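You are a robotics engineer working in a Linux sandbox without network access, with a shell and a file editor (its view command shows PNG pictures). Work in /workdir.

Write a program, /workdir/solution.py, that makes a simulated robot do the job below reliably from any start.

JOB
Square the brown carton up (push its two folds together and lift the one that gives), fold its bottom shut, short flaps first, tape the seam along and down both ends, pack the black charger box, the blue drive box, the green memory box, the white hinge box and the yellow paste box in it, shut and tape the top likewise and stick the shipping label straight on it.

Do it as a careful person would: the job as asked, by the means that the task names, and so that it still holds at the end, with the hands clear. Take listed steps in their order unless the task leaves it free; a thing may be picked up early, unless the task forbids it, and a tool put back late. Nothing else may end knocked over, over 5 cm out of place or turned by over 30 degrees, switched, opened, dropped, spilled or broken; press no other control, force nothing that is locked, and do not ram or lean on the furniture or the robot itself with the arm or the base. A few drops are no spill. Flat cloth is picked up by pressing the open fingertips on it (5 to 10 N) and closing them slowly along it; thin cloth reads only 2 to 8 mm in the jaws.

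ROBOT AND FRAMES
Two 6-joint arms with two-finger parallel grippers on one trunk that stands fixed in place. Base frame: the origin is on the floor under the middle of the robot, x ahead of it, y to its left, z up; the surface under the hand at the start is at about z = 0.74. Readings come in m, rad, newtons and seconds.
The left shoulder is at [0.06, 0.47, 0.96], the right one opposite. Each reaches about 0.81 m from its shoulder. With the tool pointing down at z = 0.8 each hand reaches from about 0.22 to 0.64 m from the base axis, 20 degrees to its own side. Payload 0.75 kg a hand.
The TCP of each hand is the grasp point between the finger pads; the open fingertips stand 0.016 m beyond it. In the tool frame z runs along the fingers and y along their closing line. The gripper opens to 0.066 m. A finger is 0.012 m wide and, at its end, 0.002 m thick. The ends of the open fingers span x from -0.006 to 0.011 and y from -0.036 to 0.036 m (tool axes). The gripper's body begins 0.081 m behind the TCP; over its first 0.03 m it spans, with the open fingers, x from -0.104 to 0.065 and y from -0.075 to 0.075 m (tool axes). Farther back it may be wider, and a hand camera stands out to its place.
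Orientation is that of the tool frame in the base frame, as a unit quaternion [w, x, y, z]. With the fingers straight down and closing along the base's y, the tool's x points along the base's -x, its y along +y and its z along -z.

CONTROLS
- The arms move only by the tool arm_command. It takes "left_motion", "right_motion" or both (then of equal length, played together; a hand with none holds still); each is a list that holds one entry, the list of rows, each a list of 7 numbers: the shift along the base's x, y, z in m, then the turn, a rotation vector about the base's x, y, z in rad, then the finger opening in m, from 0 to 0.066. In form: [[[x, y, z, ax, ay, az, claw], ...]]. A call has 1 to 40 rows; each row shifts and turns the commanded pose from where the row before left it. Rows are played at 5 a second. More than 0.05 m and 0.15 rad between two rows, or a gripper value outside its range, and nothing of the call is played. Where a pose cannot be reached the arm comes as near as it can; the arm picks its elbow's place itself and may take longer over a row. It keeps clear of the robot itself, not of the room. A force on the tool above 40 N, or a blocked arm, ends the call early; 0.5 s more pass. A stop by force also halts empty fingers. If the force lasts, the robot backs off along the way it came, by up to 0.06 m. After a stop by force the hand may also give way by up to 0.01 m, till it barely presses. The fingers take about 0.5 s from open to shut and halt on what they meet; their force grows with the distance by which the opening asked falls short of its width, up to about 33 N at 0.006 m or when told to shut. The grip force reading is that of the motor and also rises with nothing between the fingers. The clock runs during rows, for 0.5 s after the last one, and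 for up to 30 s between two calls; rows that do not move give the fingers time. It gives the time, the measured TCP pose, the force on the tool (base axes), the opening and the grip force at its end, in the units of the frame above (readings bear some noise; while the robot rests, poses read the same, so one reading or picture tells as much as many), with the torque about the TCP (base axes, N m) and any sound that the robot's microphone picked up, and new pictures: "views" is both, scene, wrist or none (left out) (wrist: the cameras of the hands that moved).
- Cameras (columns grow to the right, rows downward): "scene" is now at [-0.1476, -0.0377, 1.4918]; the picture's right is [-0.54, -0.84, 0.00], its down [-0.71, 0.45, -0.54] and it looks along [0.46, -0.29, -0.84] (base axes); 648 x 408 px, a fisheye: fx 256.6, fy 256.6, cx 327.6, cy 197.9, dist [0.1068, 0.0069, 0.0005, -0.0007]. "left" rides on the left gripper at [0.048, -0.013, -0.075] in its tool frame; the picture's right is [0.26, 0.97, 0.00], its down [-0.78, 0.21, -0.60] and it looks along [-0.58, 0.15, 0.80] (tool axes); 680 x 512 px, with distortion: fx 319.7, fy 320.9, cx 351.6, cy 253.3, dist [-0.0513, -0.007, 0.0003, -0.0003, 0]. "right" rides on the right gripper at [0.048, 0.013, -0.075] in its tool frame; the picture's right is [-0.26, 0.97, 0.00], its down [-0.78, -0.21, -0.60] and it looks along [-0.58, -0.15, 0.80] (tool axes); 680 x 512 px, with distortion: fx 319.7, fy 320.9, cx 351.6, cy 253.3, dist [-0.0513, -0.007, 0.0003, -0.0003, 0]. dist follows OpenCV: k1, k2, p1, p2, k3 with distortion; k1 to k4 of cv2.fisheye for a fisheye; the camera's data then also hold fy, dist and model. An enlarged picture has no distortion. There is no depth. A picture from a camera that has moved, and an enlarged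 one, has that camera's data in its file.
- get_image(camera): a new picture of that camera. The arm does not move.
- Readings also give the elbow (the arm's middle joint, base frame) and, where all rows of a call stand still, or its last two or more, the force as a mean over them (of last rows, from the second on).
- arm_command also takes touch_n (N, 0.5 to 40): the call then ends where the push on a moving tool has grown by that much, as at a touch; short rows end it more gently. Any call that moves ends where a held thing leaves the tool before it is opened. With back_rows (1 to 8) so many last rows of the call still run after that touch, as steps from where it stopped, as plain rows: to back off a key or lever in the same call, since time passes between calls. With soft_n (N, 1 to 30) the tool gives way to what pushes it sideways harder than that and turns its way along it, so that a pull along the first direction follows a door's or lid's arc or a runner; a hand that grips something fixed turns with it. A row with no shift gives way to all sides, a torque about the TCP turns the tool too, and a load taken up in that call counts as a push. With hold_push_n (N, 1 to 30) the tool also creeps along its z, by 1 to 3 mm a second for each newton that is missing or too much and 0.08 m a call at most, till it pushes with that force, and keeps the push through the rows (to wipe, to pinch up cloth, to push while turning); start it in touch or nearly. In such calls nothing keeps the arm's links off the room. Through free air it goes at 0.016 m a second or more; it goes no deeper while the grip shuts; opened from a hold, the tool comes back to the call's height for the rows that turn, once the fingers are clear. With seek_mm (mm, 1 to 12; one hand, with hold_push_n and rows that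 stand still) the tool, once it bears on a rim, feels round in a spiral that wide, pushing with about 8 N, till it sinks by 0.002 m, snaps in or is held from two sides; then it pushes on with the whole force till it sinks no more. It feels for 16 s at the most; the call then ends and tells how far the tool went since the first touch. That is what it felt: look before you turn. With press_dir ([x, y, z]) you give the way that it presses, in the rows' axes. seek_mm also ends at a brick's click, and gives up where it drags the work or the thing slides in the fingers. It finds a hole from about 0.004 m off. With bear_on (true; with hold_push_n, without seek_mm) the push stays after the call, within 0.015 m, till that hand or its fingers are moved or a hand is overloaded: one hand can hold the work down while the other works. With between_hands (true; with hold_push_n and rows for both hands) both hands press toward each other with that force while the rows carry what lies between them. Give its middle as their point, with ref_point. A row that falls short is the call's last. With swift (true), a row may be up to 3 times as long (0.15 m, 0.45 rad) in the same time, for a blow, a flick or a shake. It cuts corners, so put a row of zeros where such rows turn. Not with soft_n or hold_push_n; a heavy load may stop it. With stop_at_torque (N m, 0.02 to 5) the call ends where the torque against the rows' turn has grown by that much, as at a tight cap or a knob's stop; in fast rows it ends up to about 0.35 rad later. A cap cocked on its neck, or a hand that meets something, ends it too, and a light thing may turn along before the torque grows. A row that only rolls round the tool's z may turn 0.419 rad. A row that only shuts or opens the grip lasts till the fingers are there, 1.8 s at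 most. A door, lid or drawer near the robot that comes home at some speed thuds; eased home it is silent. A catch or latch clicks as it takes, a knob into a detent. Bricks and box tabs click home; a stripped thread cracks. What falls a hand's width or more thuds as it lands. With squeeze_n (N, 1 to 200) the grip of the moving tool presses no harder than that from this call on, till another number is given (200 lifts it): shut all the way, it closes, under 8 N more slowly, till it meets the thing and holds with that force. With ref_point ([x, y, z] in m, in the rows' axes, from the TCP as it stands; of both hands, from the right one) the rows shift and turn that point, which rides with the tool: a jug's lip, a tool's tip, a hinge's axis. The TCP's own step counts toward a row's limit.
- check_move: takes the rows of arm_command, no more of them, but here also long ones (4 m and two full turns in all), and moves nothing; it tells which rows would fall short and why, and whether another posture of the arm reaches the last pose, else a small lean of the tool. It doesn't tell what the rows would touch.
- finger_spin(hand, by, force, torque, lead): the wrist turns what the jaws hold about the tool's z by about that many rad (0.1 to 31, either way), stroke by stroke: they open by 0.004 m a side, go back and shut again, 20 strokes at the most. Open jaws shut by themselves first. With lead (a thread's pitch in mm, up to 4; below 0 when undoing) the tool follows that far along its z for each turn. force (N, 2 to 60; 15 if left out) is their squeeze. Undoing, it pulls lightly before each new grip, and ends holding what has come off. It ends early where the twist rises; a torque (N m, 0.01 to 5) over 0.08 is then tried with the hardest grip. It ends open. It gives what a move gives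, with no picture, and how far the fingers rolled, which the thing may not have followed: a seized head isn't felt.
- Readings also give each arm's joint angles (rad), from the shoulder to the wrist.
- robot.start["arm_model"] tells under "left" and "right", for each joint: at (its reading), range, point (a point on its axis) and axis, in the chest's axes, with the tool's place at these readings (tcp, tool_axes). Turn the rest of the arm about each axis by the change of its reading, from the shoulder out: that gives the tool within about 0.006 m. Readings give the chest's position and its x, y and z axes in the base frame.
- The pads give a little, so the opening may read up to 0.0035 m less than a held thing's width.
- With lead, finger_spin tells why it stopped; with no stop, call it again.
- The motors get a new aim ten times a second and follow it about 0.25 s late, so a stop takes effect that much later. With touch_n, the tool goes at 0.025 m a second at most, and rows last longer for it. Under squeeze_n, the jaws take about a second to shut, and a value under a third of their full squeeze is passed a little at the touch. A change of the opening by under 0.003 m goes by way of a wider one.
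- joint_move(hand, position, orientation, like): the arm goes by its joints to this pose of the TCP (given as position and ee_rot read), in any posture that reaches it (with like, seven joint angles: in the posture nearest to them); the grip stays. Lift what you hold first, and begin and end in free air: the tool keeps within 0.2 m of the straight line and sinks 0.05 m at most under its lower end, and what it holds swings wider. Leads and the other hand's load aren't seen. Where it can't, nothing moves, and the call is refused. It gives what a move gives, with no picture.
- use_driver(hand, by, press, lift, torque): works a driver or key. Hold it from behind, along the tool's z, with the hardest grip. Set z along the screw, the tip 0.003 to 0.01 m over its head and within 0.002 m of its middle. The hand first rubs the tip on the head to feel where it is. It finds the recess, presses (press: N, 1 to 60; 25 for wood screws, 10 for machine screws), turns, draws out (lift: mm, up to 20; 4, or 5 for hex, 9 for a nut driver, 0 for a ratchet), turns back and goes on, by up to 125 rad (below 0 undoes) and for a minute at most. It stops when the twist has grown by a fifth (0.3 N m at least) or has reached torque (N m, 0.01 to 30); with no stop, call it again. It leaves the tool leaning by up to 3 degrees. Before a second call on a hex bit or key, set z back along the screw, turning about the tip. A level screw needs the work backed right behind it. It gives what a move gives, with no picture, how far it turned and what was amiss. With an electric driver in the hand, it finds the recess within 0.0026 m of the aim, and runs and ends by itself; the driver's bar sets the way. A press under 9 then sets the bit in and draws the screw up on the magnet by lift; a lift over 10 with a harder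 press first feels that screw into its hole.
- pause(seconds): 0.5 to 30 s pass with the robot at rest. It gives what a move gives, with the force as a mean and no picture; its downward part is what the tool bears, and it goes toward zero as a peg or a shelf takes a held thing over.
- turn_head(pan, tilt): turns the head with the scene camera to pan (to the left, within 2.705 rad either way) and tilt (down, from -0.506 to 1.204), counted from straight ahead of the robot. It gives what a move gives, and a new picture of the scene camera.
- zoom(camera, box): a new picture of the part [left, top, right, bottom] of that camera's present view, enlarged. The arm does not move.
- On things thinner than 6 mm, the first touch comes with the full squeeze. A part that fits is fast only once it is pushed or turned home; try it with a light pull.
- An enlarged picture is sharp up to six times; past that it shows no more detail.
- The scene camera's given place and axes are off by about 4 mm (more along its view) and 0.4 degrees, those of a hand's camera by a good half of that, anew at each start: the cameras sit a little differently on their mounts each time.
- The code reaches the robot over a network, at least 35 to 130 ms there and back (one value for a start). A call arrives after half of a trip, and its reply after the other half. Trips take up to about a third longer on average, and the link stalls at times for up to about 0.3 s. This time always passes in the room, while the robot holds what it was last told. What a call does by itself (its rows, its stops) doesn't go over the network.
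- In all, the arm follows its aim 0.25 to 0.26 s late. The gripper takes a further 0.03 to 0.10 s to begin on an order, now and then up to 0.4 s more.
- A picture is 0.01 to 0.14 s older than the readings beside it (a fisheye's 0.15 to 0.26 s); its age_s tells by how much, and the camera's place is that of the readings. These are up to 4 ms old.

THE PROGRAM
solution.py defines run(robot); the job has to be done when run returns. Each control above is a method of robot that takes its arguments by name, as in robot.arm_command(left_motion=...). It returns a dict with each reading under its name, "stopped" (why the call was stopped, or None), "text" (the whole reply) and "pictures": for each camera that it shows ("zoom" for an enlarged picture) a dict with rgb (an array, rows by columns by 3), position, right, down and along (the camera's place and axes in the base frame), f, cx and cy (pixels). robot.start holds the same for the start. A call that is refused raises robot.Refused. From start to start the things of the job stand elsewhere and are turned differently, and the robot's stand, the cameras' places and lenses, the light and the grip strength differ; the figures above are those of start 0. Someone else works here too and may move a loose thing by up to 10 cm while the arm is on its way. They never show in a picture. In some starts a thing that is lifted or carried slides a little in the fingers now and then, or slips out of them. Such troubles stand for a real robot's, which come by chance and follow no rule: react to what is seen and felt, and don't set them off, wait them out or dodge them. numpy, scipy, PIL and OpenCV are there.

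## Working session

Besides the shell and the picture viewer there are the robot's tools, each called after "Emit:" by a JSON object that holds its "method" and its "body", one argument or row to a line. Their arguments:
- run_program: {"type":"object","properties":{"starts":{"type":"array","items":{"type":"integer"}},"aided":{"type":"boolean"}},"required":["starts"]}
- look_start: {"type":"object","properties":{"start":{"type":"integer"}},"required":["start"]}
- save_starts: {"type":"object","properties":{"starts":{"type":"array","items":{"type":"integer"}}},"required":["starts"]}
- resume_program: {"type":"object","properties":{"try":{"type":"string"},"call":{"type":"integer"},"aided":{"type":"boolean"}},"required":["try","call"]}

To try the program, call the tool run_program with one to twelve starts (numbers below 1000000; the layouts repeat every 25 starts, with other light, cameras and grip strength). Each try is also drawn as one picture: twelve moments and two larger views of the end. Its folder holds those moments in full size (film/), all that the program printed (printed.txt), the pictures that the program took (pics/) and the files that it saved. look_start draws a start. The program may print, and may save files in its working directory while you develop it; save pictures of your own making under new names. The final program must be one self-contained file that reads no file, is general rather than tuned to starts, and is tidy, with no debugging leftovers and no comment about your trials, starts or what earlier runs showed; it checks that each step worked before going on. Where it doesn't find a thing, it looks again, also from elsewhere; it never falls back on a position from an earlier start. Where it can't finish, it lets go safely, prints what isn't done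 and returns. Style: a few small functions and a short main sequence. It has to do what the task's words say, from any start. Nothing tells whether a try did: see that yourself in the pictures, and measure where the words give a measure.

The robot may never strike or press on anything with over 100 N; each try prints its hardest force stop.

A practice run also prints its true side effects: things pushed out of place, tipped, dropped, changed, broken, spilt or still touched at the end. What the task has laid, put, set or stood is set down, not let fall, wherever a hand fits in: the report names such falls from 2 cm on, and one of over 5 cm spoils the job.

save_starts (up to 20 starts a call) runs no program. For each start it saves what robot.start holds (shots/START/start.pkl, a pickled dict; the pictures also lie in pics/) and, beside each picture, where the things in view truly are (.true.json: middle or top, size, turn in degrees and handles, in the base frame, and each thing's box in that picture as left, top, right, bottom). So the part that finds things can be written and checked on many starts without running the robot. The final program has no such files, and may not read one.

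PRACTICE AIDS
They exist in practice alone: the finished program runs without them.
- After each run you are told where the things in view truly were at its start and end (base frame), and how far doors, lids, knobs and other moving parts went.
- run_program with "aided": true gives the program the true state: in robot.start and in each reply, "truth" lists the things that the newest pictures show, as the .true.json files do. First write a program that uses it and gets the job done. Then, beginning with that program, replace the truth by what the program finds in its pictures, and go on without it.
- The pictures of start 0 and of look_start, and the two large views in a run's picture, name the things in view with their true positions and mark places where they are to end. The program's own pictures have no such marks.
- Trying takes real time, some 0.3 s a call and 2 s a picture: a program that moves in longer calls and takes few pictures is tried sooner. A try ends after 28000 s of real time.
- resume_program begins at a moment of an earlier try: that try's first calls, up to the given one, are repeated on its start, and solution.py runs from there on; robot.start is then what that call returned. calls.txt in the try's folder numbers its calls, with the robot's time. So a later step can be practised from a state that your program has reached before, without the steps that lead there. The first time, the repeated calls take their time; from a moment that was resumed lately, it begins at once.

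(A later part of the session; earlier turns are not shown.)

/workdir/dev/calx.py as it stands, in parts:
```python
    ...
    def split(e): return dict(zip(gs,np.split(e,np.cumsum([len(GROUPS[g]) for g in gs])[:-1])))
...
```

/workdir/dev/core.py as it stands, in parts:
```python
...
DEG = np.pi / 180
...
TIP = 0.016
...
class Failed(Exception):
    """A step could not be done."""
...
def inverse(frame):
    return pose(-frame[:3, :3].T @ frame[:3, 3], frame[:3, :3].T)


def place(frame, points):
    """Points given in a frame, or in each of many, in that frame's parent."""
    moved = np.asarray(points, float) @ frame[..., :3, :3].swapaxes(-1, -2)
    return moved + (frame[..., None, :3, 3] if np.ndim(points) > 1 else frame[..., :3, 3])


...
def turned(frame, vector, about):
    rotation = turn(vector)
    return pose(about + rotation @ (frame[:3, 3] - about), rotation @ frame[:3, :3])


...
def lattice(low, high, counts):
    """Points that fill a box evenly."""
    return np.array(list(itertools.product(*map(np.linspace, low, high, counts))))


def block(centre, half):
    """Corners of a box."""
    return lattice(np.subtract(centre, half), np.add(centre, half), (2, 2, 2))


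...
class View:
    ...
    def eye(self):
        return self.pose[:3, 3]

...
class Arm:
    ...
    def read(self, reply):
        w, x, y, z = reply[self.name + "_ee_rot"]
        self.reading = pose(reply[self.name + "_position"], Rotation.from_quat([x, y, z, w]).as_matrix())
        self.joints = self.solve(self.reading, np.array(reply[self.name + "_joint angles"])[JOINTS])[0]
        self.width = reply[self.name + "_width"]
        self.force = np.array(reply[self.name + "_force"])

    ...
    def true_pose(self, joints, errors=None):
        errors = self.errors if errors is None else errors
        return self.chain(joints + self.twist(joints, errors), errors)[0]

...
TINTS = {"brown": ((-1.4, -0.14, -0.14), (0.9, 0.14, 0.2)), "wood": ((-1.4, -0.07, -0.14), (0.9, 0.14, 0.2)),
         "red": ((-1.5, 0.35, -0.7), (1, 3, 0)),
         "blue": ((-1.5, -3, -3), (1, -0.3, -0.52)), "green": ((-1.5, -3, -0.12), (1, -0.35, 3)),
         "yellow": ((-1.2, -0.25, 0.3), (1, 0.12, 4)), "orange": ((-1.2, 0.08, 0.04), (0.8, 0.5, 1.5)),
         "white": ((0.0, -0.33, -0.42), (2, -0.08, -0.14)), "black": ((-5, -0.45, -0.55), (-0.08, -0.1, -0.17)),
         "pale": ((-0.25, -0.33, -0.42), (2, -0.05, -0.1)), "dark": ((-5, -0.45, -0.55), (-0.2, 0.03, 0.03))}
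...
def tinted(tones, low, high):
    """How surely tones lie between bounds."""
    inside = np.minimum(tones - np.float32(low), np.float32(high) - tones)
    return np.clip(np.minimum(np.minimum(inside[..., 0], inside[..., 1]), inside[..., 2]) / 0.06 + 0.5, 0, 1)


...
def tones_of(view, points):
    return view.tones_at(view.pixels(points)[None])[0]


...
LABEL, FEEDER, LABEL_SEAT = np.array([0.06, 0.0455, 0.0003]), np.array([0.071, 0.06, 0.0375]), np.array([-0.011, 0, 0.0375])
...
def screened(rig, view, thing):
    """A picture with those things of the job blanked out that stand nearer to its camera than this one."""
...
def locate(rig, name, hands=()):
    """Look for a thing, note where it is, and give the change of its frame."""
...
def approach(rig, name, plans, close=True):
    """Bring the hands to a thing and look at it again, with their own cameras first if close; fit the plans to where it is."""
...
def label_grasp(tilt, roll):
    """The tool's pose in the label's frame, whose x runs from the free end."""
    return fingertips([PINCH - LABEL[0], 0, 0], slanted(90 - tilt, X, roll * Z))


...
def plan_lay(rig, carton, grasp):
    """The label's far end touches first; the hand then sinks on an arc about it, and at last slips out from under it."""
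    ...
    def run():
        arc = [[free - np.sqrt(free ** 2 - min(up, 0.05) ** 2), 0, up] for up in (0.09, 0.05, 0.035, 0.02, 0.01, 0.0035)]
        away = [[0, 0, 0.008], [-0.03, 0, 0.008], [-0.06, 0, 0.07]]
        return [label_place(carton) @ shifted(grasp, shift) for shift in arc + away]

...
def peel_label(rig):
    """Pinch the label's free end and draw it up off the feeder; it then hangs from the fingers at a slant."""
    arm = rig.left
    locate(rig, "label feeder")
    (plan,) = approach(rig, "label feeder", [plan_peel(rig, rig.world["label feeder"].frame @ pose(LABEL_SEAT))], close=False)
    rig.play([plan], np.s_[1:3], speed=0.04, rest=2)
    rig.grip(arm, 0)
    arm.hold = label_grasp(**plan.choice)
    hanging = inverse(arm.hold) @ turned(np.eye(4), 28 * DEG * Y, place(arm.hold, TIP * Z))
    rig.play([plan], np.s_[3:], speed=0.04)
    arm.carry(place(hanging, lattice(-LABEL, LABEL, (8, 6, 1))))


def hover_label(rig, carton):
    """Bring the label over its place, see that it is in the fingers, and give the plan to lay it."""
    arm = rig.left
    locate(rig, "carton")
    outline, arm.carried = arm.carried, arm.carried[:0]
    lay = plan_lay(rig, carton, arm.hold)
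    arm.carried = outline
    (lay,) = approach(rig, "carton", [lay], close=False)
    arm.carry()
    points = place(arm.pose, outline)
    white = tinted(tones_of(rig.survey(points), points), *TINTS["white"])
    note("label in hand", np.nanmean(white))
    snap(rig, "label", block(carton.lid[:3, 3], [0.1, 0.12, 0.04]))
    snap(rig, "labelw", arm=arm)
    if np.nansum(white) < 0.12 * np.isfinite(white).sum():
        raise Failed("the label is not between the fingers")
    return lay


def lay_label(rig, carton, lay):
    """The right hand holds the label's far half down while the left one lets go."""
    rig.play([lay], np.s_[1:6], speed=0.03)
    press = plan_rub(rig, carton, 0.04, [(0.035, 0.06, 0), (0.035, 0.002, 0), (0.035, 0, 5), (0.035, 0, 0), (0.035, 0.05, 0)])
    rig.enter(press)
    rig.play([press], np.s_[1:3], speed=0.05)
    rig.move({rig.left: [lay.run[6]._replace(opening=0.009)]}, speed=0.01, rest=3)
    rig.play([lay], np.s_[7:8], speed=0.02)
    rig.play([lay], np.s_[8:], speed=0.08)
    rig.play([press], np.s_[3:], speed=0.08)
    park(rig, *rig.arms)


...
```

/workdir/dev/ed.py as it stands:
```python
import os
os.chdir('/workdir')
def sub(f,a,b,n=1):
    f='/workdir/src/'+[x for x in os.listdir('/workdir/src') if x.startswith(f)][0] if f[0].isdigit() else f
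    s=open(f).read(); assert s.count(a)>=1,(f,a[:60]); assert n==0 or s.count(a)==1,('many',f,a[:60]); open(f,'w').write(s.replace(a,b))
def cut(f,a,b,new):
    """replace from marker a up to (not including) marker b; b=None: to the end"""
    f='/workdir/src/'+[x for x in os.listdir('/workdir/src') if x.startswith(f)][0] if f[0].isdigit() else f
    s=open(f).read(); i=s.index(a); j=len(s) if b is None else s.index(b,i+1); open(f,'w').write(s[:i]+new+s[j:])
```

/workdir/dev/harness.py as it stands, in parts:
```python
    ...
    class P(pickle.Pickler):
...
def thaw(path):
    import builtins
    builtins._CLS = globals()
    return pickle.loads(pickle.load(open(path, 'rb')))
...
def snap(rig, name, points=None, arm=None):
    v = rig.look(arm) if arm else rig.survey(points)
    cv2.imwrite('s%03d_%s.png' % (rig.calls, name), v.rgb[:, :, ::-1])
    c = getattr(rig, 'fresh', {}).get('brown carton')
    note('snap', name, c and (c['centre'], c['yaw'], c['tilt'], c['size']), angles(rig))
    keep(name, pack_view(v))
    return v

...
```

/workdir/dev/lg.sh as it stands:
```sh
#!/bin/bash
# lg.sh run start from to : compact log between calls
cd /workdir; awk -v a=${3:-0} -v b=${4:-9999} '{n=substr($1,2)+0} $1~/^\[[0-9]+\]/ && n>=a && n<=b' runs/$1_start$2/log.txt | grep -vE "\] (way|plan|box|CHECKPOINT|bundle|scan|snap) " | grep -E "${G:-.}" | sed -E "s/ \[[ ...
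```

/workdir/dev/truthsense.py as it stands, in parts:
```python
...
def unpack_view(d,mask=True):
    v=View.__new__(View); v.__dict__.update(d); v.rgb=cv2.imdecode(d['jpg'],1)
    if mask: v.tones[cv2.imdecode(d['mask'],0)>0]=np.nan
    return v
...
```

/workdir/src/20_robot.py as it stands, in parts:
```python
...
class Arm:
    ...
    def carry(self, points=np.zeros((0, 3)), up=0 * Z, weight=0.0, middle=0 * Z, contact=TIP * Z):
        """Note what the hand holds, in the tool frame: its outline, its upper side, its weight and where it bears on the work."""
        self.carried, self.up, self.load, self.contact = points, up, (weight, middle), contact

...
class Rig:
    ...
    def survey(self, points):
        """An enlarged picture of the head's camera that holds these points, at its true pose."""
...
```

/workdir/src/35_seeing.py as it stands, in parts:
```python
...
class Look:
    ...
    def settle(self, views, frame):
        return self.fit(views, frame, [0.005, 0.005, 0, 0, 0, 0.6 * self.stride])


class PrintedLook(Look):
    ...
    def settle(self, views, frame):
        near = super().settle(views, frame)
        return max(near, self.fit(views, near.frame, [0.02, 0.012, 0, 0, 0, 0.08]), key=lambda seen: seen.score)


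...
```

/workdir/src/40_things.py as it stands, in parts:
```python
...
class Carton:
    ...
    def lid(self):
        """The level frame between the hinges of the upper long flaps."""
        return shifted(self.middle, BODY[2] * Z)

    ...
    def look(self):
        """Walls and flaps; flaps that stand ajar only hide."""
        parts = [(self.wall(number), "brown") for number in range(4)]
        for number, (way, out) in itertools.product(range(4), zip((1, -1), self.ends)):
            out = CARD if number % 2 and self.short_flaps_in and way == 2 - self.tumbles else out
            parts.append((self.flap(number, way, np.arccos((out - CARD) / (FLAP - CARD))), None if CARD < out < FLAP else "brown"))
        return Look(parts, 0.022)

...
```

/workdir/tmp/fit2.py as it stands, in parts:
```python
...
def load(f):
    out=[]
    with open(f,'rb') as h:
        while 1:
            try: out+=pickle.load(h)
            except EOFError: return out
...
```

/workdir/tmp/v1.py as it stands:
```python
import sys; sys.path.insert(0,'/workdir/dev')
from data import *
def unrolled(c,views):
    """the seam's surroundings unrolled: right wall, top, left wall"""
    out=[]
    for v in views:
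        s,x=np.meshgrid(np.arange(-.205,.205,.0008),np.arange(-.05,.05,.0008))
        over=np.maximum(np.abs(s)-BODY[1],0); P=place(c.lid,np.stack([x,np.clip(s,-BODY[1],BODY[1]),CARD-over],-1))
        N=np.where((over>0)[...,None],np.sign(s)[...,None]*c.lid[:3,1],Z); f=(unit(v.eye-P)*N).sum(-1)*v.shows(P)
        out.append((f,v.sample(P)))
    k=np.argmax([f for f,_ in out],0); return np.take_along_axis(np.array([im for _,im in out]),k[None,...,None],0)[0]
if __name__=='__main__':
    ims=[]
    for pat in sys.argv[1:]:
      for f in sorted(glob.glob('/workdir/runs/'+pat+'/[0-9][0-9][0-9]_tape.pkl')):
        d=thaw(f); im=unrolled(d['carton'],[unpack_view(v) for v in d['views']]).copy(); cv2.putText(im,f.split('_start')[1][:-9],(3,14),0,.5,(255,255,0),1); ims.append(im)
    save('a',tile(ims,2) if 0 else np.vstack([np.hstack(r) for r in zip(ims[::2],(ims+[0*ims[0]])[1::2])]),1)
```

```bash
cd /workdir; cat > tmp/h4.py <<'E'
import sys,glob,re,pickle,os; sys.path.insert(0,'/workdir/dev')
import numpy as np
exec(open('/workdir/dev/core.py').read()); exec(open('/workdir/dev/harness.py').read()); exec(open('/workdir/dev/truthsense.py').read())
note=lambda *a:0
for f in sorted(glob.glob('/workdir/runs/07[47]_start*/[0-9][0-9][0-9]_label.pkl')):
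    d=os.path.dirname(f); n=int(os.path.basename(f)[:3]); L=open(d+'/log.txt').read()
    ch=eval([l for l in L.splitlines() if 'plan_peel' in l and int(l[1:4])<n][-1].split(' ',5)[-1])
    v=unpack_view(thaw(f))
    cks=sorted(int(g.split('_')[-1][:-4]) for g in glob.glob(d+'/ck_*.pkl')); rig=thaw(d+'/ck_%d.pkl'%max(c for c in cks if c<=n))
    g=open(d+'/raw.pkl','rb'); q=None
    while True:
        try: r=pickle.load(g)
        except EOFError: break
        if r[0][0]<=n: q=r[0][4]
    arm=rig.left; P=arm.true_pose(q); hold=label_grasp(**ch); out=[]
    for droop in (10,20,28,36,44,52,60):
        pts=place(P@inverse(hold)@turned(np.eye(4),droop*DEG*Y,place(hold,TIP*Z)),lattice(-LABEL,LABEL,(8,6,1)))
        w=tinted(tones_of(v,pts),*TINTS['white']); out.append('%.2f/%d'%(np.nanmean(w),np.isfinite(w).sum()))
    print(d[-12:],ch,*out)
E
python3 tmp/h4.py
```

```text
/074_start76 {'tilt': 32, 'roll': -1} 0.15/34 0.15/34 0.24/33 0.40/32 0.71/30 0.61/28 0.32/25
/074_start77 {'tilt': 25, 'roll': 1} 0.16/37 0.27/37 0.41/37 0.60/35 0.65/32 0.42/28 0.33/24
/074_start80 {'tilt': 25, 'roll': 1} 0.25/37 0.32/37 0.47/34 0.71/34 0.70/32 0.54/28 0.38/24
/074_start84 {'tilt': 25, 'roll': 1} 0.11/35 0.30/33 0.45/33 0.66/32 0.66/29 0.54/25 0.31/20
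/074_start89 {'tilt': 25, 'roll': 1} 0.23/36 0.26/35 0.36/33 0.64/33 0.65/31 0.48/27 0.34/22
/074_start97 {'tilt': 25, 'roll': 1} 0.15/36 0.33/36 0.42/33 0.64/34 0.70/32 0.58/28 0.38/24
/074_start99 {'tilt': 25, 'roll': 1} 0.27/37 0.27/37 0.37/38 0.68/35 0.65/32 0.54/28 0.39/25
077_start103 {'tilt': 25, 'roll': 1} 0.14/34 0.24/33 0.36/33 0.57/30 0.64/26 0.55/22 0.21/19
077_start110 {'tilt': 32, 'roll': -1} 0.15/34 0.15/34 0.19/33 0.29/32 0.62/31 0.57/28 0.32/25
077_start117 {'tilt': 25, 'roll': 1} 0.17/35 0.24/33 0.38/33 0.61/31 0.62/29 0.48/25 0.28/20
077_start118 {'tilt': 25, 'roll': 1} 0.14/35 0.30/33 0.42/33 0.51/31 0.66/29 0.59/25 0.32/20
077_start119 {'tilt': 25, 'roll': 1} 0.16/37 0.27/37 0.43/36 0.54/34 0.72/32 0.50/28 0.33/24
077_start120 {'tilt': 32, 'roll': 1} 0.11/28 0.11/27 0.12/26 0.23/22 0.56/18 0.36/14 0.18/11
/077_start79 {'tilt': 25, 'roll': 1} 0.28/36 0.27/35 0.40/33 0.66/33 0.70/31 0.49/27 0.32/22
/077_start82 {'tilt': 25, 'roll': 1} 0.14/37 0.30/37 0.42/38 0.63/34 0.62/32 0.46/28 0.36/24Traceback (most recent call last):
  File "/workdir/tmp/h4.py", line 7, in <module>
    ch=eval([l for l in L.splitlines() if 'plan_peel' in l and int(l[1:4])<n][-1].split(' ',5)[-1])
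                                                               ~~~^^^^^^^^
ValueError: invalid literal for int() with base 10: '   '
```

```bash
cd /workdir; sed -i "s/if 'plan_peel' in l and int/if 'plan plan_peel' in l and int/; s/07\[47\]_start\*/077_start[89]*/" tmp/h4.py; python3 tmp/h4.py; python3 - <<'E'
import sys; sys.path.insert(0,'dev')
from ed import *
sub('75','28 * DEG * Y','42 * DEG * Y')
E
cat src/50_finding.py
```

```text
/077_start82 {'tilt': 25, 'roll': 1} 0.14/37 0.30/37 0.42/38 0.63/34 0.62/32 0.46/28 0.36/24
/077_start83 {'tilt': 32, 'roll': 1} 0.00/22 0.05/21 0.06/17 0.07/14 0.41/9 0.00/5 nan/0
/077_start90 {'tilt': 25, 'roll': -1} 0.16/37 0.26/38 0.43/37 0.59/35 0.61/33 0.52/27 0.39/27


# ---------------------------------------------------------------- finding things

def spots_round(middle, radius):
    """Points on a fine grid in a level disc."""
    spots = lattice(middle - [radius, radius, 0], middle + [radius, radius, 0], [int(radius / 0.0035)] * 2 + [1])
    return spots[np.linalg.norm(spots - middle, axis=1) < radius]


def sure(seen):
    return seen.share > 0.3 and seen.score > 0.03


def bare_table(view):
    """Where the panorama shows wood, shiny patches included, and where it shows something else."""
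    brown = tinted(view.tones, *TINTS["wood"]) > 0.5
    smooth = np.linalg.norm(np.gradient(view.tones, axis=(0, 1)), axis=(0, 3)) < 0.04
    patches, count = ndimage.label(smooth)
    wood = brown | smooth & (ndimage.mean(brown, patches, np.arange(count + 1)) > 0.6)[patches]
    other = ndimage.binary_opening(~wood & np.isfinite(view.tones[..., 0]), np.ones((7, 7)))
    other = ndimage.binary_fill_holes(np.pad(other, ((0, 1), (0, 0)), constant_values=True))[:-1]
    return wood & ~other, other


def stands_free(view, box, frame):
    """How much bare table shows round a box."""
    rim = place(frame, lattice(-box.half - [0.012, 0.012, 0], box.half + [0.012, 0.012, 0], (12, 8, 1)))
    bare = tinted(tones_of(view, rim[~Solid(frame, box.half + 0.004).hides(view.eye, rim)]), *TINTS["brown"])
    return np.nansum(bare) / (np.isfinite(bare).sum() + 1)


def scan_for(rig, view, name, thing, tint, mark, middle, radius, yaw):
    """Find a thing in the panorama, at those spots round a middle that have its colour at a mark."""
    spots, wood = spots_round(np.r_[middle[:2], thing.frame[2, 3]], radius), bare_table(view)[0]
    near = lambda found, size: view.sample(spots[None] + mark, cv2.blur(np.float32(found), (int(size / GRAIN),) * 2))[0]
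    likely = (near(tinted(view.tones, *TINTS[tint]) > 0.5, 0.06) > 0.08) & (near(wood, 0.12) > 0.15)
    likely &= np.minimum(*(reach(arm, spots) for arm in rig.arms)) < 0.79
    worth = lambda seen: seen.score * (stands_free(view, thing, seen.frame) ** 2 if name in BOXES else 1)
    best = max(thing.look.search([view], spots[likely], (-yaw, yaw), 10 if name in BOXES else 4) if likely.any() else [], key=worth, default=None)
    note("scan", name, best and best.score, best and best.share)
    thing.frame, rig.world[name] = best.frame if best else shifted(thing.frame, middle * [1, 1, 0]), thing
    return bool(best) and sure(best)


def map_clutter(rig, view):
    """Note the table's edges, the wall on its right, and all on it that is neither bare wood nor a thing of the job.

    What hides the table to its far end is a board that leans back; all else is low."""
    wood, other, grid = (part[::6, ::6] for part in (*bare_table(view), TABLE_GRID))
    right = np.argmax(wood[:45].mean(0) > 0.25)
    front = np.argmax(wood[:, right:90].mean(1) > 0.15)
    other[:front + 2], other[:, :right + 4] = False, False
    other &= ~ndimage.binary_dilation(np.isnan(view.tones[::6, ::6, 0]))
    hiding = other & np.logical_and.accumulate(~wood[::-1])[::-1]
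    boards = np.logical_or.accumulate(ndimage.binary_propagation(hiding, np.ones((1, 3)), other))
    rig.zone = np.array([grid[front, right, :2], [0.75, 0.6]])
    slopes = 6 * GRAIN * np.tan(62 * DEG) * ndimage.grey_closing(np.cumsum(boards, 0), (1, 9))
    rig.world["clutter"] = Clutter(np.maximum(0.035 * other, slopes))
    rig.world["wall"] = Solid(pose([0.5, grid[0, right, 1] - 0.61, 1]), [1, 0.5, 1])


def scan(rig):
    """Find the flat carton, and round it all else that the job needs."""
    view, carton = rig.panorama(), Carton(pose(TABLE * Z), lean=FLAT)
    doubtful = [] if scan_for(rig, view, "carton", carton, "brown", 0 * Z, np.array([0.41, -0.15, 0]), 0.24, 0.7) else ["carton"]
    middle = carton.frame[:3, 3]
    wanted = [("label feeder", new_feeder(), "white", LABEL_SEAT, middle + 0.2 * Y, 0.35, 1.1),
              ("tape gun", Gun(), "red", ROLL + 0.024 * Z, middle - 0.4 * Y, 0.25, 0.9)]
    wanted += [(name, new_box(name), name.split()[0], BOXES[name][2] / 2 * Z, middle, 0.47, np.pi / 2)
               for name in sorted(BOXES, key=lambda name: name.startswith(("black", "white")))]
    for name, thing, *hints in wanted:
        doubtful += [] if scan_for(rig, view, name, thing, *hints) else [name]
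        view.hide(thing.corners)
    map_clutter(rig, view)
    behind = rig.world["label feeder"].middle + 0.1 * heading(bearing(rig.world["label feeder"].middle - view.eye))
    for name in doubtful:
        try:
            locate(rig, name)
        except Failed:
            rig.world[name].frame[:2, 3] = behind[:2]
            locate(rig, name)


def screened(rig, view, thing):
    """A picture with those things of the job blanked out that stand nearer to its camera than this one."""
    distance = lambda thing: np.linalg.norm((thing.corners.mean(0) - view.eye)[:2])
    for name in ("carton", "label feeder", "tape gun", *BOXES):
        other = rig.world.get(name, thing)
        if distance(other) < distance(thing) and view.shows(other.corners, -900).all():
            view.hide(other.corners)
    return view


def plan_lookout(rig, arm, point, swings):
    """The hand's camera looks at a point from a way off."""
    def run(swing, tilt, distance):
        toward = heading(bearing(point - arm.shoulder) + swing * DEG)
        axes = slanted(tilt, toward, np.cross(Z, toward))
        return [pose(point - axes @ place(arm.seat, [0, -0.15 * distance, distance]), axes)]

    return rig.plan(arm, run, OPEN, swing=swings, tilt=(-10, 10, -25, 25), distance=(0.26, 0.32, 0.38))


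def glance(rig, plan):
    """A picture from where a plan begins; the arm then goes back."""
    before = plan.arm.plan, plan.arm.opening
    rig.enter(plan)
    view = rig.look(plan.arm)
    rig.travel(plan.arm, *before)
    return view


def outlooks(rig, thing, hands):
    """More and more pictures of a thing: of these hands, of the head and other hands, and then from elsewhere."""
    middle, corners = thing.corners.mean(0), thing.corners
    views = [screened(rig, rig.look(arm), thing) for arm in hands if arm.faces(middle)]
    if views:
        yield views
    views += [screened(rig, rig.look(arm), thing) for arm in rig.arms if arm not in hands and arm.faces(middle)]
    views += [screened(rig, rig.survey(np.vstack([corners, block(middle, [0.14, 0.14, 0])])), thing)]
    yield views
    for swings, arm in itertools.product(((0, 25, -25), (60, 45), (-60, -45)), rig.arms):
        plan = plan_lookout(rig, arm, middle, swings)
        if sound([plan]) and not len(arm.carried) and not arm.push.any():
            views.append(screened(rig, glance(rig, plan), thing))
            yield views


def sight(views, thing, swing):
    """The best sighting of a thing where it was, or else round about and turned by up to a swing; the nearer the likelier."""
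    look, yaw = thing.look, bearing(thing.frame[:3, 0])
    best = look.settle(views, thing.frame)
    if best.share > look.trust:
        return best
    return max(best, *look.search(views, spots_round(thing.frame[:3, 3], 0.13), (yaw - swing, yaw + swing)),
               key=lambda seen: seen.score / (1 + look.inertia * np.linalg.norm(gap(thing.frame, seen.frame)[:2])))


def sight_box(views, name, box):
    """The best sighting of a box; its shape is changed if it has tipped on to its side or back."""
    best, tipped = sight(views, box, np.pi / 2), new_box(name, on_its_side=box.half[2] < box.half[1])
    tipped.frame = shifted(best.frame if sure(best) else box.frame, (tipped.half[2] - box.half[2]) * Z)
    other = tipped.look.fit(views, tipped.frame, [0.008, 0.012, 0, 0, 0, 0.15]) if sure(best) else sight(views, tipped, np.pi / 2)
    if other.share > 0.42 and other.score > max(0.1, 1.17 * best.score):
        box.half, box.look, best = tipped.half, tipped.look, other
        note("tipped", name, box.half)
    return best


def locate(rig, name, hands=()):
    """Look for a thing, note where it is, and give the change of its frame."""
    thing = rig.world[name]
    for views in outlooks(rig, thing, hands):
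        best = sight_box(views, name, thing) if name in BOXES else sight(views, thing, 0.6)
        witness(rig, name, best, views)
        as_expected = best.share > 0.45 and np.linalg.norm(gap(thing.frame, best.frame)[:2]) < 0.012
        if sure(best) and (as_expected or not all(view.arm for view in views)):
            change, thing.frame = best.frame @ inverse(thing.frame), best.frame
            return change
    raise Failed(f"the {name} is not to be seen")


def lose(rig, arm, name, thing, hold):
    """Note that a thing, which the hand had at this pose in the thing's frame, lies on the table under it."""
    held = arm.pose @ inverse(hold)
    thing.frame = level(*held[:2, 3], thing.frame[2, 3], bearing(held[:3, 0]))
    rig.world[name] = thing
    arm.carry()


def approach(rig, name, plans, close=True):
    """Bring the hands to a thing and look at it again, with their own cameras first if close; fit the plans to where it is."""
    corners = rig.world[name].corners
    rig.enter(*plans)
    change = locate(rig, name, [plan.arm for plan in plans] * close)
    if np.linalg.norm(place(change, corners) - corners, axis=1).max() > 0.015:
        raise Failed(f"the {name} is no longer where it was")
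    return [displaced(plan, change) for plan in plans]


def find_carton(rig, expected, former):
    """The carton where it is, shaped as expected or else as before."""
    views = [screened(rig, rig.survey(np.vstack([expected.corners, former.corners])), expected)]
    seen = expected.look.settle(views, expected.frame)
    rig.world["carton"] = expected
    witness(rig, "carton", seen, views)
    if seen.share < 0.45:
        sightings = [(sight(views, carton, 0.6), carton) for carton in (expected, former)]
        seen, rig.world["carton"] = max(sightings, key=lambda pair: pair[0].share)
    rig.world["carton"].frame = seen.frame
    if not sure(seen):
        locate(rig, "carton")
    return rig.world["carton"]


def find_lean(rig, carton):
    """Note whether the lying carton stands square, leans or is flat, and where it is."""
    views = [screened(rig, rig.survey(np.vstack([carton.but(lean=lean).corners for lean in (-30, FLAT)])), carton)]

    def leaning(lean):
        shape = carton.but(lean=lean)
        shape.frame = shape.look.fit(views, carton.frame, [0.005, 0.016, 0, 0, 0, 0.05]).frame
        return sight(views, shape, 0.3), lean

    best = leaning(0)
    if best[0].share < 0.45:
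        best = max(best, *map(leaning, (15, 30, 45, 55, 65, 75, FLAT)), key=lambda pair: pair[0].score)
    carton.frame, carton.lean = best[0].frame, best[1]
    witness(rig, "carton", best[0], views)


def find_folds(rig, carton, numbers):
    """By how many degrees the upper flaps of these walls are folded."""
    way, views = 2 - carton.tumbles, [rig.survey(carton.but(flaps=FLAP).corners)]
    long_fold = np.arccos((carton.flaps - CARD) / (FLAP - CARD))

    def share(number, fold):
        flap = carton.flap(number, way, fold * DEG)
        others = [carton.wall(k) for k in range(4)] + [carton.flap(k, way, long_fold) for k in (0, 2) if k != number]
        off_hinge = lambda pairs: pairs[way * place(inverse(flap.frame), pairs[:, 0])[:, 2] > -0.025]
        return Look([(flap, "brown")] + [(other, None) for other in others], 0.008, off_hinge).judge(views, carton.frame, 0.003).share

    folds = [max(range(0, 101, 5), key=functools.partial(share, number)) for number in numbers]
    note("folds", folds, angles(rig))
    return folds


def find_hold(rig, play):
    """Note how the gun sits in the hand: it can turn on the pads, twist between them by some play, and hardly shift."""
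    arm = rig.right
    views = [rig.survey(block(place(arm.pose @ inverse(GUN_HOLD), ROLL), 0.11))]
    views[0].blind = rig.left.shades()
    gun = lambda raised: arm.pose @ pose(0 * Z, turn([0, raised, -play / 2])) @ inverse(GUN_HOLD)
    best = Gun.look.fit(views, gun(play / 4), [0.0015, 0.0007, 0.0015, 0.5 * DEG, play / 2, play], 0.004, GUN_HOLD)
    if not sure(best):
        loose = [Gun.look.fit(views, gun(raised * DEG), [0.006, 0.001, 0.006, DEG, 4 * DEG, 4 * DEG], 0.002, GUN_HOLD)
                 for raised in (0, 12, 24, 34, 42)]
        best = max([best, *filter(sure, loose)], key=lambda seen: seen.score)
    witness(rig, "held gun", best, views)
    if np.linalg.norm(gap(gun(0), best.frame)[3:]) > 16 * DEG:
        raise Failed("the tape gun has turned in the fingers")
    if best.share > 0.22:
        take_hold(arm, inverse(best.frame) @ arm.pose)/workdir/tmp/h4.py:18: RuntimeWarning: Mean of empty slice
  w=tinted(tones_of(v,pts),*TINTS['white']); out.append('%.2f/%d'%(np.nanmean(w),np.isfinite(w).sum()))
```

```bash
cd /workdir; grep -h "SEE label h " runs/07[347]_*/log.txt | awk '{print $5,$6}' | sort -k2 | uniq -c | tr '\n' ';' | cut -c1-1500; echo; python3 - <<'E'
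import sys; sys.path.insert(0,'dev')
from ed import *
cut('75','def hover_label','def lay_label','''def hover_label(rig, carton):
    """Bring the label over its place, see that it has left the feeder, and give the plan to lay it."""
    arm, feeder = rig.left, rig.world["label feeder"]
    locate(rig, "carton")
    outline, arm.carried = arm.carried, arm.carried[:0]
    lay = plan_lay(rig, carton, arm.hold)
    arm.carried = outline
    (lay,) = approach(rig, "carton", [lay], close=False)
    arm.carry()
    on_feeder = feeder.look.settle([screened(rig, rig.survey(block(feeder.middle, 0.12)), feeder)], feeder.frame)
    note("label on feeder", on_feeder[:2])
    snap(rig, "label", block(carton.lid[:3, 3], [0.1, 0.12, 0.04]))
    if on_feeder.share > 0.58 and on_feeder.score > 0.25:
        raise Failed("the label is still on the feeder")
    return lay


''')
E
sed -n 60,115p src/35_seeing.py; cat src/40_things.py | sed -n 1,157p
```

```text
      1 0.04 0.23;      1 0.05 0.24;      1 0.13 0.34;      1 0.14 0.34;      1 0.14 0.35;      1 0.15 0.35;      1 0.24 0.47;      1 0.25 0.48;      1 0.41 0.65;      1 0.48 0.73;      1 0.47 0.74;      1 0.45 0.76;      2 0.48 0.76;      1 0.49 0.76;      7 0.49 0.77;      1 0.50 0.77;      1 0.52 0.77;      1 0.46 0.78;      1 0.49 0.78;      1 0.50 0.78;      4 0.52 0.78;      1 0.53 0.78;      2 0.47 0.79;

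            frames = varied(np.vstack([middle, steps]))
            scores = self.score(views, frames[0], frames[1:], width) - leash * (steps ** 2).sum(1)
            best = steps[np.argsort(-scores)[:count // 8]]
            middle, cover = best.mean(0), 0.3 * cover + np.cov(best.T)
        return self.judge(views, varied(middle))

    def judge(self, views, frame, width=0.0015):
        found = np.hstack([self.evidence(view, frame, frame[None], width)[0] for view in views])
        return Sighting(np.nansum(found - 0.2) / len(self.edges), np.nansum(found) / (np.isfinite(found).sum() + 10), frame)

    def search(self, views, spots, yaws, count=4):
        """Sightings of the likeliest few level frames, well apart, of those at these spots and turns."""
        yaws = np.arange(*yaws, self.stride)
        scores = np.array([self.score(views, level(*spots.mean(0), yaw), pose(spots, turn(yaw * Z)), 0.005) for yaw in yaws])
        for _ in range(count):
            k, best = np.unravel_index(scores.argmax(), scores.shape)
            yield self.settle(views, level(*spots[best], yaws[k]))
            scores[np.ix_(np.abs(yaws - yaws[k]) < 2.5 * self.stride, np.linalg.norm(spots - spots[best], axis=1) < 0.025)] = -1

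    def settle(self, views, frame):
        return self.fit(views, frame, [0.005, 0.005, 0, 0, 0, 0.6 * self.stride])


class PrintedLook(Look):
    """Lines of print can pass for edges, so the best place is also sought farther round."""

    trust, inertia = 0.55, 1

    def settle(self, views, frame):
        near = super().settle(views, frame)
        return max(near, self.fit(views, near.frame, [0.02, 0.012, 0, 0, 0, 0.08]), key=lambda seen: seen.score)


class BoxLook(PrintedLook):
    """A box shows its colour on its top, too; but for the white one, the print takes up part of that."""

    def __init__(self, half, tint):
        super().__init__([(Solid(pose(), half), {"white": "pale", "black": "dark"}.get(tint, tint))], 0.01)
        self.top, self.tint = lattice(half * [-0.8, -0.75, 1], half * [0.8, 0.75, 1], (12, 6, 1)), tint

    def judge(self, views, frame, width=0.0015):
        found = np.hstack([tinted(tones_of(view, place(frame, self.top)), *TINTS[self.tint]) for view in views])
        filled = (np.nansum(found) + 8) / (np.isfinite(found).sum() + 8) / {"white": 0.88, "black": 0.48}.get(self.tint, 0.56)
        return Sighting(*min(1, filled) ** 2 * np.array(super().judge(views, frame, width)[:2]), frame)


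def tones_of(view, points):
    return view.tones_at(view.pixels(points)[None])[0]


def white_balance(rig, views):
    """Learn the tones of the table's wood in each camera."""
    table = lattice([0.25, -0.5, TABLE], [0.65, 0.25, TABLE], (20, 30, 1))
    for name, arm in (("head", None), *zip(HANDS, rig.arms)):
        tones = np.vstack([tones_of(view, table) for view in views if view.arm is arm])
        rig.balance[name] = np.median(tones[tinted(tones, (3.5, 0.08, 0.15), (5.5, 0.35, 0.5)) > 0.5], axis=0)


# ---------------------------------------------------------------- the things of the job

CARD, FLAP, AJAR = 0.0035, 0.091, 0.058
LENGTH, BREADTH, DEPTH = 0.24, 0.18, 0.101
BODY = np.array([BREADTH / 2 + CARD, LENGTH / 2 + CARD, DEPTH / 2])
FLAT = 88
BOXES = {"blue drive box": (0.105, 0.052, 0.022), "green memory box": (0.095, 0.042, 0.019),
         "black charger box": (0.1, 0.055, 0.036), "white hinge box": (0.085, 0.05, 0.028),
         "yellow paste box": (0.11, 0.032, 0.022)}
# The label's half size, the feeder's with the label's free end, and where on the feeder the label lies.
LABEL, FEEDER, LABEL_SEAT = np.array([0.06, 0.0455, 0.0003]), np.array([0.071, 0.06, 0.0375]), np.array([-0.011, 0, 0.0375])
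# The tape gun as it lies on its side, x from handle to roller: the middles and sizes of its parts.
ROLLER, ROLLER_RADIUS = np.array([0.141, -0.0495, 0.027]), 0.0128
ROLL, ROLL_RADIUS = np.array([0.039, 0.009, 0.027]), 0.054
HANDLE, HANDLE_HALF = np.array([-0.088, -0.016, 0.027]), np.array([0.065, 0.01, 0.016])
GUN_WEIGHT, HANDLE_WIDTH = 4.5, 2 * HANDLE_HALF[1]
GUN_OUTLINE = np.vstack([ring(middle + side * 0.027 * Z, radius, count) for side in (-1, 1) for middle, radius, count in
                         ((ROLL, ROLL_RADIUS, 12), (ROLLER, ROLLER_RADIUS, 6))]
                        + [lattice(HANDLE - HANDLE_HALF, HANDLE + HANDLE_HALF, (5, 2, 2))])


def new_box(name, on_its_side=False):
    half = np.array(BOXES[name])[[0, 2, 1] if on_its_side else [0, 1, 2]] / 2
    return Solid(pose((TABLE + half[2]) * Z), half, BoxLook(half, name.split()[0]))


def new_feeder():
    parts = [(Solid(pose(LABEL_SEAT), LABEL), "white"), (Solid(pose([0.016, 0, -0.001]), [0.054, 0.059, 0.036]), "black")]
    return Solid(pose((TABLE + FEEDER[2]) * Z), FEEDER, PrintedLook(parts, 0.014))


@dataclasses.dataclass
class Carton:
    """The carton: the frame under its middle (y along it, to the left), how often it has been tumbled, how high its upper
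    flaps stand, by how many degrees its end walls lean to the right while it lies, and whether its inside counts as room."""

    frame: np.ndarray
    tumbles: int = 0
    flaps: float = FLAP
    lean: float = 0.0
    short_flaps_in: bool = False
    hollow: bool = False

    def but(self, **changes):
        return dataclasses.replace(self, **changes)

    @property
    def middle(self):
        """The level frame at its middle; the first tumble brings the bottom up, the third the top."""
        return shifted(self.frame, (BODY[0], BODY[2] + FLAP, BODY[0], BODY[2] + CARD)[self.tumbles] * Z)

    @property
    def body(self):
        """The frame at its middle, with z toward its bottom."""
        return self.middle @ pose(0 * Z, turn((self.tumbles - 1) * np.pi / 2 * Y))

    @property
    def lid(self):
        """The level frame between the hinges of the upper long flaps."""
        return shifted(self.middle, BODY[2] * Z)

    @property
    def ends(self):
        """How far the bottom flaps and the top flaps stand out."""
        return ((FLAP, FLAP), (self.flaps, FLAP), (CARD, FLAP), (CARD, self.flaps))[self.tumbles]

    @property
    def sway(self):
        """How far the leaning end walls take the upper wall from its place, in the body's frame."""
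        return BREADTH * (heading(-self.lean * DEG) - X)

    @property
    def solid(self):
        bottom, top = self.ends
        return Solid(self.body @ pose((self.sway + (bottom - top) * Z) / 2), BODY + (self.sway * [1, -1, 1] + (bottom + top) * Z) / 2)

    @property
    def corners(self):
        return self.solid.corners

    @property
    def hinges(self):
        """The middles of the four folds between its walls, in the body's frame."""
        return np.array([[-BREADTH / 2, side * LENGTH / 2, 0] + upper * (BREADTH * X + self.sway)
                         for upper, side in ((0, 1), (0, -1), (1, -1), (1, 1))])

    @property
    def skin(self):
        """Points all over its walls and standing flaps, in the body's frame."""
        rim = np.linspace(self.hinges, np.roll(self.hinges, -1, 0), 8).reshape(-1, 1, 3)
        return (rim + np.linspace(-BODY[2] - self.ends[1], BODY[2] + self.ends[0], 8)[:, None] * Z).reshape(-1, 3)

    def wall(self, number):
        """A wall in the carton's frame, with its x outward; the odd ones are the end walls."""
        begin, end = self.hinges[[number, (number + 1) % 4]]
        frame = inverse(self.frame) @ self.body @ level(*(begin + end) / 2, bearing(end - begin) - np.pi / 2)
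        return Solid(frame @ pose(CARD / 2 * X), [CARD / 2, np.linalg.norm(end - begin) / 2 + CARD / 2, DEPTH / 2 - number % 2 * CARD])

    def flap(self, number, way, fold):
        """A wall's bottom flap (way 1) or top flap (way -1), folded by an angle."""
        wall = self.wall(number)
        hinge = wall.frame @ pose([-CARD / 2, 0, way * wall.half[2]], turn(-way * fold * Y))
        return Solid(hinge @ pose([CARD / 2, 0, way * FLAP / 2]), [CARD / 2, wall.half[1] - 0.006, FLAP / 2])

    @property
    def look(self):
        """Walls and flaps; flaps that stand ajar only hide."""
        parts = [(self.wall(number), "brown") for number in range(4)]
        for number, (way, out) in itertools.product(range(4), zip((1, -1), self.ends)):
            out = CARD if number % 2 and self.short_flaps_in and way == 2 - self.tumbles else out
            parts.append((self.flap(number, way, np.arccos((out - CARD) / (FLAP - CARD))), None if CARD < out < FLAP else "brown"))
        return Look(parts, 0.022)

    def distance(self, points):
        if self.hollow:
            local = place(inverse(self.lid), points)
            sideways = (np.abs(local[..., :2]) - BODY[:2] + CARD).max(-1)
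            return np.hypot(sideways, np.maximum(local[..., 2] - FLAP + 0.025, 0))
        return self.solid.distance(points)


class Gun:
    """The tape gun where it lies."""

    look = Look([(Disc(ROLL + 0.024 * Z, 0.0355), "red"), (Disc(ROLL + 0.024 * Z, ROLL_RADIUS), "orange"),
                 (Disc(ROLLER + 0.027 * Z, 0.0122), "black"), (Solid(pose(HANDLE), HANDLE_HALF - 0.001), "red")], 0.013)
    frame, home, returned = pose(TABLE * Z), pose(), True

    @property
    def at_home(self):
        astray = gap(self.home, self.frame)
        return np.linalg.norm(astray[:3]) < 0.025 and abs(astray[5]) < 22 * DEG

    @property
    def corners(self):
        return place(self.frame, GUN_OUTLINE)

    def distance(self, points):
        local = place(inverse(self.frame), points)
        rounds = [np.maximum(np.linalg.norm((local - middle)[..., :2], axis=-1) - radius, local[..., 2] - 0.06)
                  for middle, radius in ((ROLL, ROLL_RADIUS), (ROLLER - [0.015, -0.008, 0], 0.03))]
        return np.min(rounds + [Solid(pose(HANDLE), HANDLE_HALF).distance(local)], axis=0)


class Clutter:
    """Whatever else stands on the table, from a map of its heights on every sixth point of the table's grid."""

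    def __init__(self, heights):
        self.cell = 6 * GRAIN
        free = heights[..., None] <= np.arange(50) * self.cell
        self.room = (ndimage.distance_transform_edt(free) - 0.5).astype(np.float32) * self.cell

    def distance(self, points):
        cells = np.moveaxis((points - TABLE_GRID[0, 0]) / self.cell, -1, 0)
        return ndimage.map_coordinates(self.room, cells, order=1, mode="nearest")
```

```bash
cd /workdir; python3 - <<'E'
import sys; sys.path.insert(0,'dev')
from ed import *
sub('75','for up in (0.09, 0.05,','for up in (0.1, 0.05,')
E
G='SEE green|TROUBLE|STEP|aside|tipped' W=110 dev/lg.sh 077 79 285 440; echo; G='SEE|TROUBLE|STEP|aside|way|room' W=110 dev/lg.sh 077 83 255 312; python3 tmp/v1.py '077*' | tail -30
```

```text
[285] SEE green lh .33 .58 moved 34 47 0 .3 err -1 -0 0 .6
[291] SEE green h .42 .62 moved 0 -1 0 .2 err -0 -1 0 .4
[293] SEE green l .29 .53 moved -2 1 0 .3 err -3 0 0 .6
[297] SEE green l .32 .58 moved 34 47 0 .1 err -1 -0 0 .5
[298] SEE green lh .32 .58 moved 34 47 0 .1 err -1 -0 0 .5
[301] SEE green h .42 .63 moved -0 -1 0 .2 err -1 -1 0 .3
[305] SEE green l .26 .49 moved -3 1 0 .5 err -4 0 0 .7
[309] SEE green l .30 .55 moved 34 47 0 .3 err -1 -0 0 .6
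[310] SEE green lh .30 .55 moved 34 47 0 .3 err -1 -0 0 .6
[315] SEE green h .41 .62 moved -0 -0 0 .3 err -1 -1 0 .3
[317] SEE green l .34 .59 moved -0 0 0 .1 err -1 -0 0 .5
[321] SEE green l .36 .62 moved 34 46 0 .2 err -1 -0 0 .6
[322] SEE green lh .36 .62 moved 34 46 0 .2 err -1 -0 0 .6
[325] SEE green h .43 .64 moved -0 -0 0 .3 err -1 -1 0 .3
[330] SEE green l .29 .54 moved -3 0 0 .4 err -4 -1 0 .6
[334] SEE green l .39 .59 moved 34 47 0 .4 err -0 -0 0 .7
[335] SEE green lh .39 .59 moved 34 47 0 .4 err -0 -0 0 .7
[341] SEE green h .42 .63 moved -1 -1 0 .4 err -1 -1 0 .3
[343] SEE green l .35 .60 moved -2 0 0 .5 err -3 -0 0 .2
[347] SEE green l .40 .61 moved 32 45 0 .2 err -1 -1 0 .5
[348] SEE green lh .40 .61 moved 32 45 0 .2 err -1 -1 0 .5
[351] SEE green h .43 .64 moved 1 0 0 .3 err 0 -1 0 .2
[356] SEE green l .39 .64 moved -1 0 0 .8 err -1 -0 0 1.0
[360] SEE green l .38 .59 moved 29 42 0 .1 err -2 -1 0 .3
[361] SEE green lh .38 .59 moved 29 42 0 .1 err -2 -1 0 .3
[366] SEE green h .43 .64 moved 1 0 0 .3 err -1 -1 0 .1
[368] SEE green l .34 .60 moved -3 -0 0 .5 err -4 -1 0 .4
[372] SEE green l .46 .68 moved 29 43 0 .1 err -2 -0 0 .2
[373] SEE green lh .46 .68 moved 29 43 0 .1 err -2 -0 0 .2
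[374] TROUBLE the green memory box does not come within reach
[376] SEE green h .43 .64 moved 1 -0 0 .1 err -1 -1 0 .1
[380] SEE green l .30 .53 moved -3 0 0 1.1 err -4 -0 0 1.0
[384] SEE green l .40 .61 moved 30 43 0 .2 err -1 -0 0 .2
[385] SEE green lh .40 .61 moved 30 43 0 .2 err -1 -0 0 .2
[390] SEE green h .43 .63 moved 0 -0 0 .1 err -1 -1 0 .1
[392] SEE green r .32 .66 moved -2 -0 0 .6 err -3 -1 0 .7
[396] SEE green r .31 .66 moved -1 -2 0 .2 err -2 -1 0 .3
[399] SEE green h .46 .67 moved 2 0 0 .1 err -1 -1 0 .2
[401] SEE green r .23 .60 moved -2 0 0 .1 err -2 -1 0 .1
[413] STEP 10 push the green memory box to its end
[420] STEP 11 pack the black charger box
[437] STEP 12 pack the white hinge box

[266] SEE carton h .11 .48 moved -5 1 0 .1 err -4 2 0 1.1 lean .0 {rtf: -.0, ftf: .4, btf: .4, rw: 87.9, ltf: 
[267] STEP 7 pack the blue drive box
[268] SEE carton h .11 .48 moved 1 -2 0 .4 err -4 1 0 .7 lean .0 {rtf: -.0, ftf: .4, btf: .4, rw: 87.9, ltf: -
[269] SEE blue h .42 .62 moved 1 0 0 .0 err -1 -0 0 .3
[273] SEE blue r .23 .62 moved 0 -0 0 .1 err -0 -1 0 .2
[278] TROUBLE the right arm finds no clear way
[285] SEE carton h .12 .49 moved 0 -0 0 .1 err -3 1 0 .6 lean .0 {rtf: -.0, ftf: .4, btf: .4, rw: 87.9, ltf: -
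[286] SEE blue h .43 .63 moved 2 -1 0 .0 err -0 -1 0 .0
[290] SEE blue r .23 .62 moved 0 -0 0 .0 err 0 -1 0 .1
[295] TROUBLE the right arm finds no clear way
[302] SEE carton h .11 .48 moved -0 1 0 .1 err -3 2 0 .7 lean .0 {rtf: -.0, ftf: .4, btf: .4, rw: 87.9, ltf: -
[303] SEE blue h .42 .62 moved 2 -1 0 .4 err -1 0 0 .1
[307] SEE blue r .22 .61 moved 1 -0 0 .0 err 0 -0 0 .0
```

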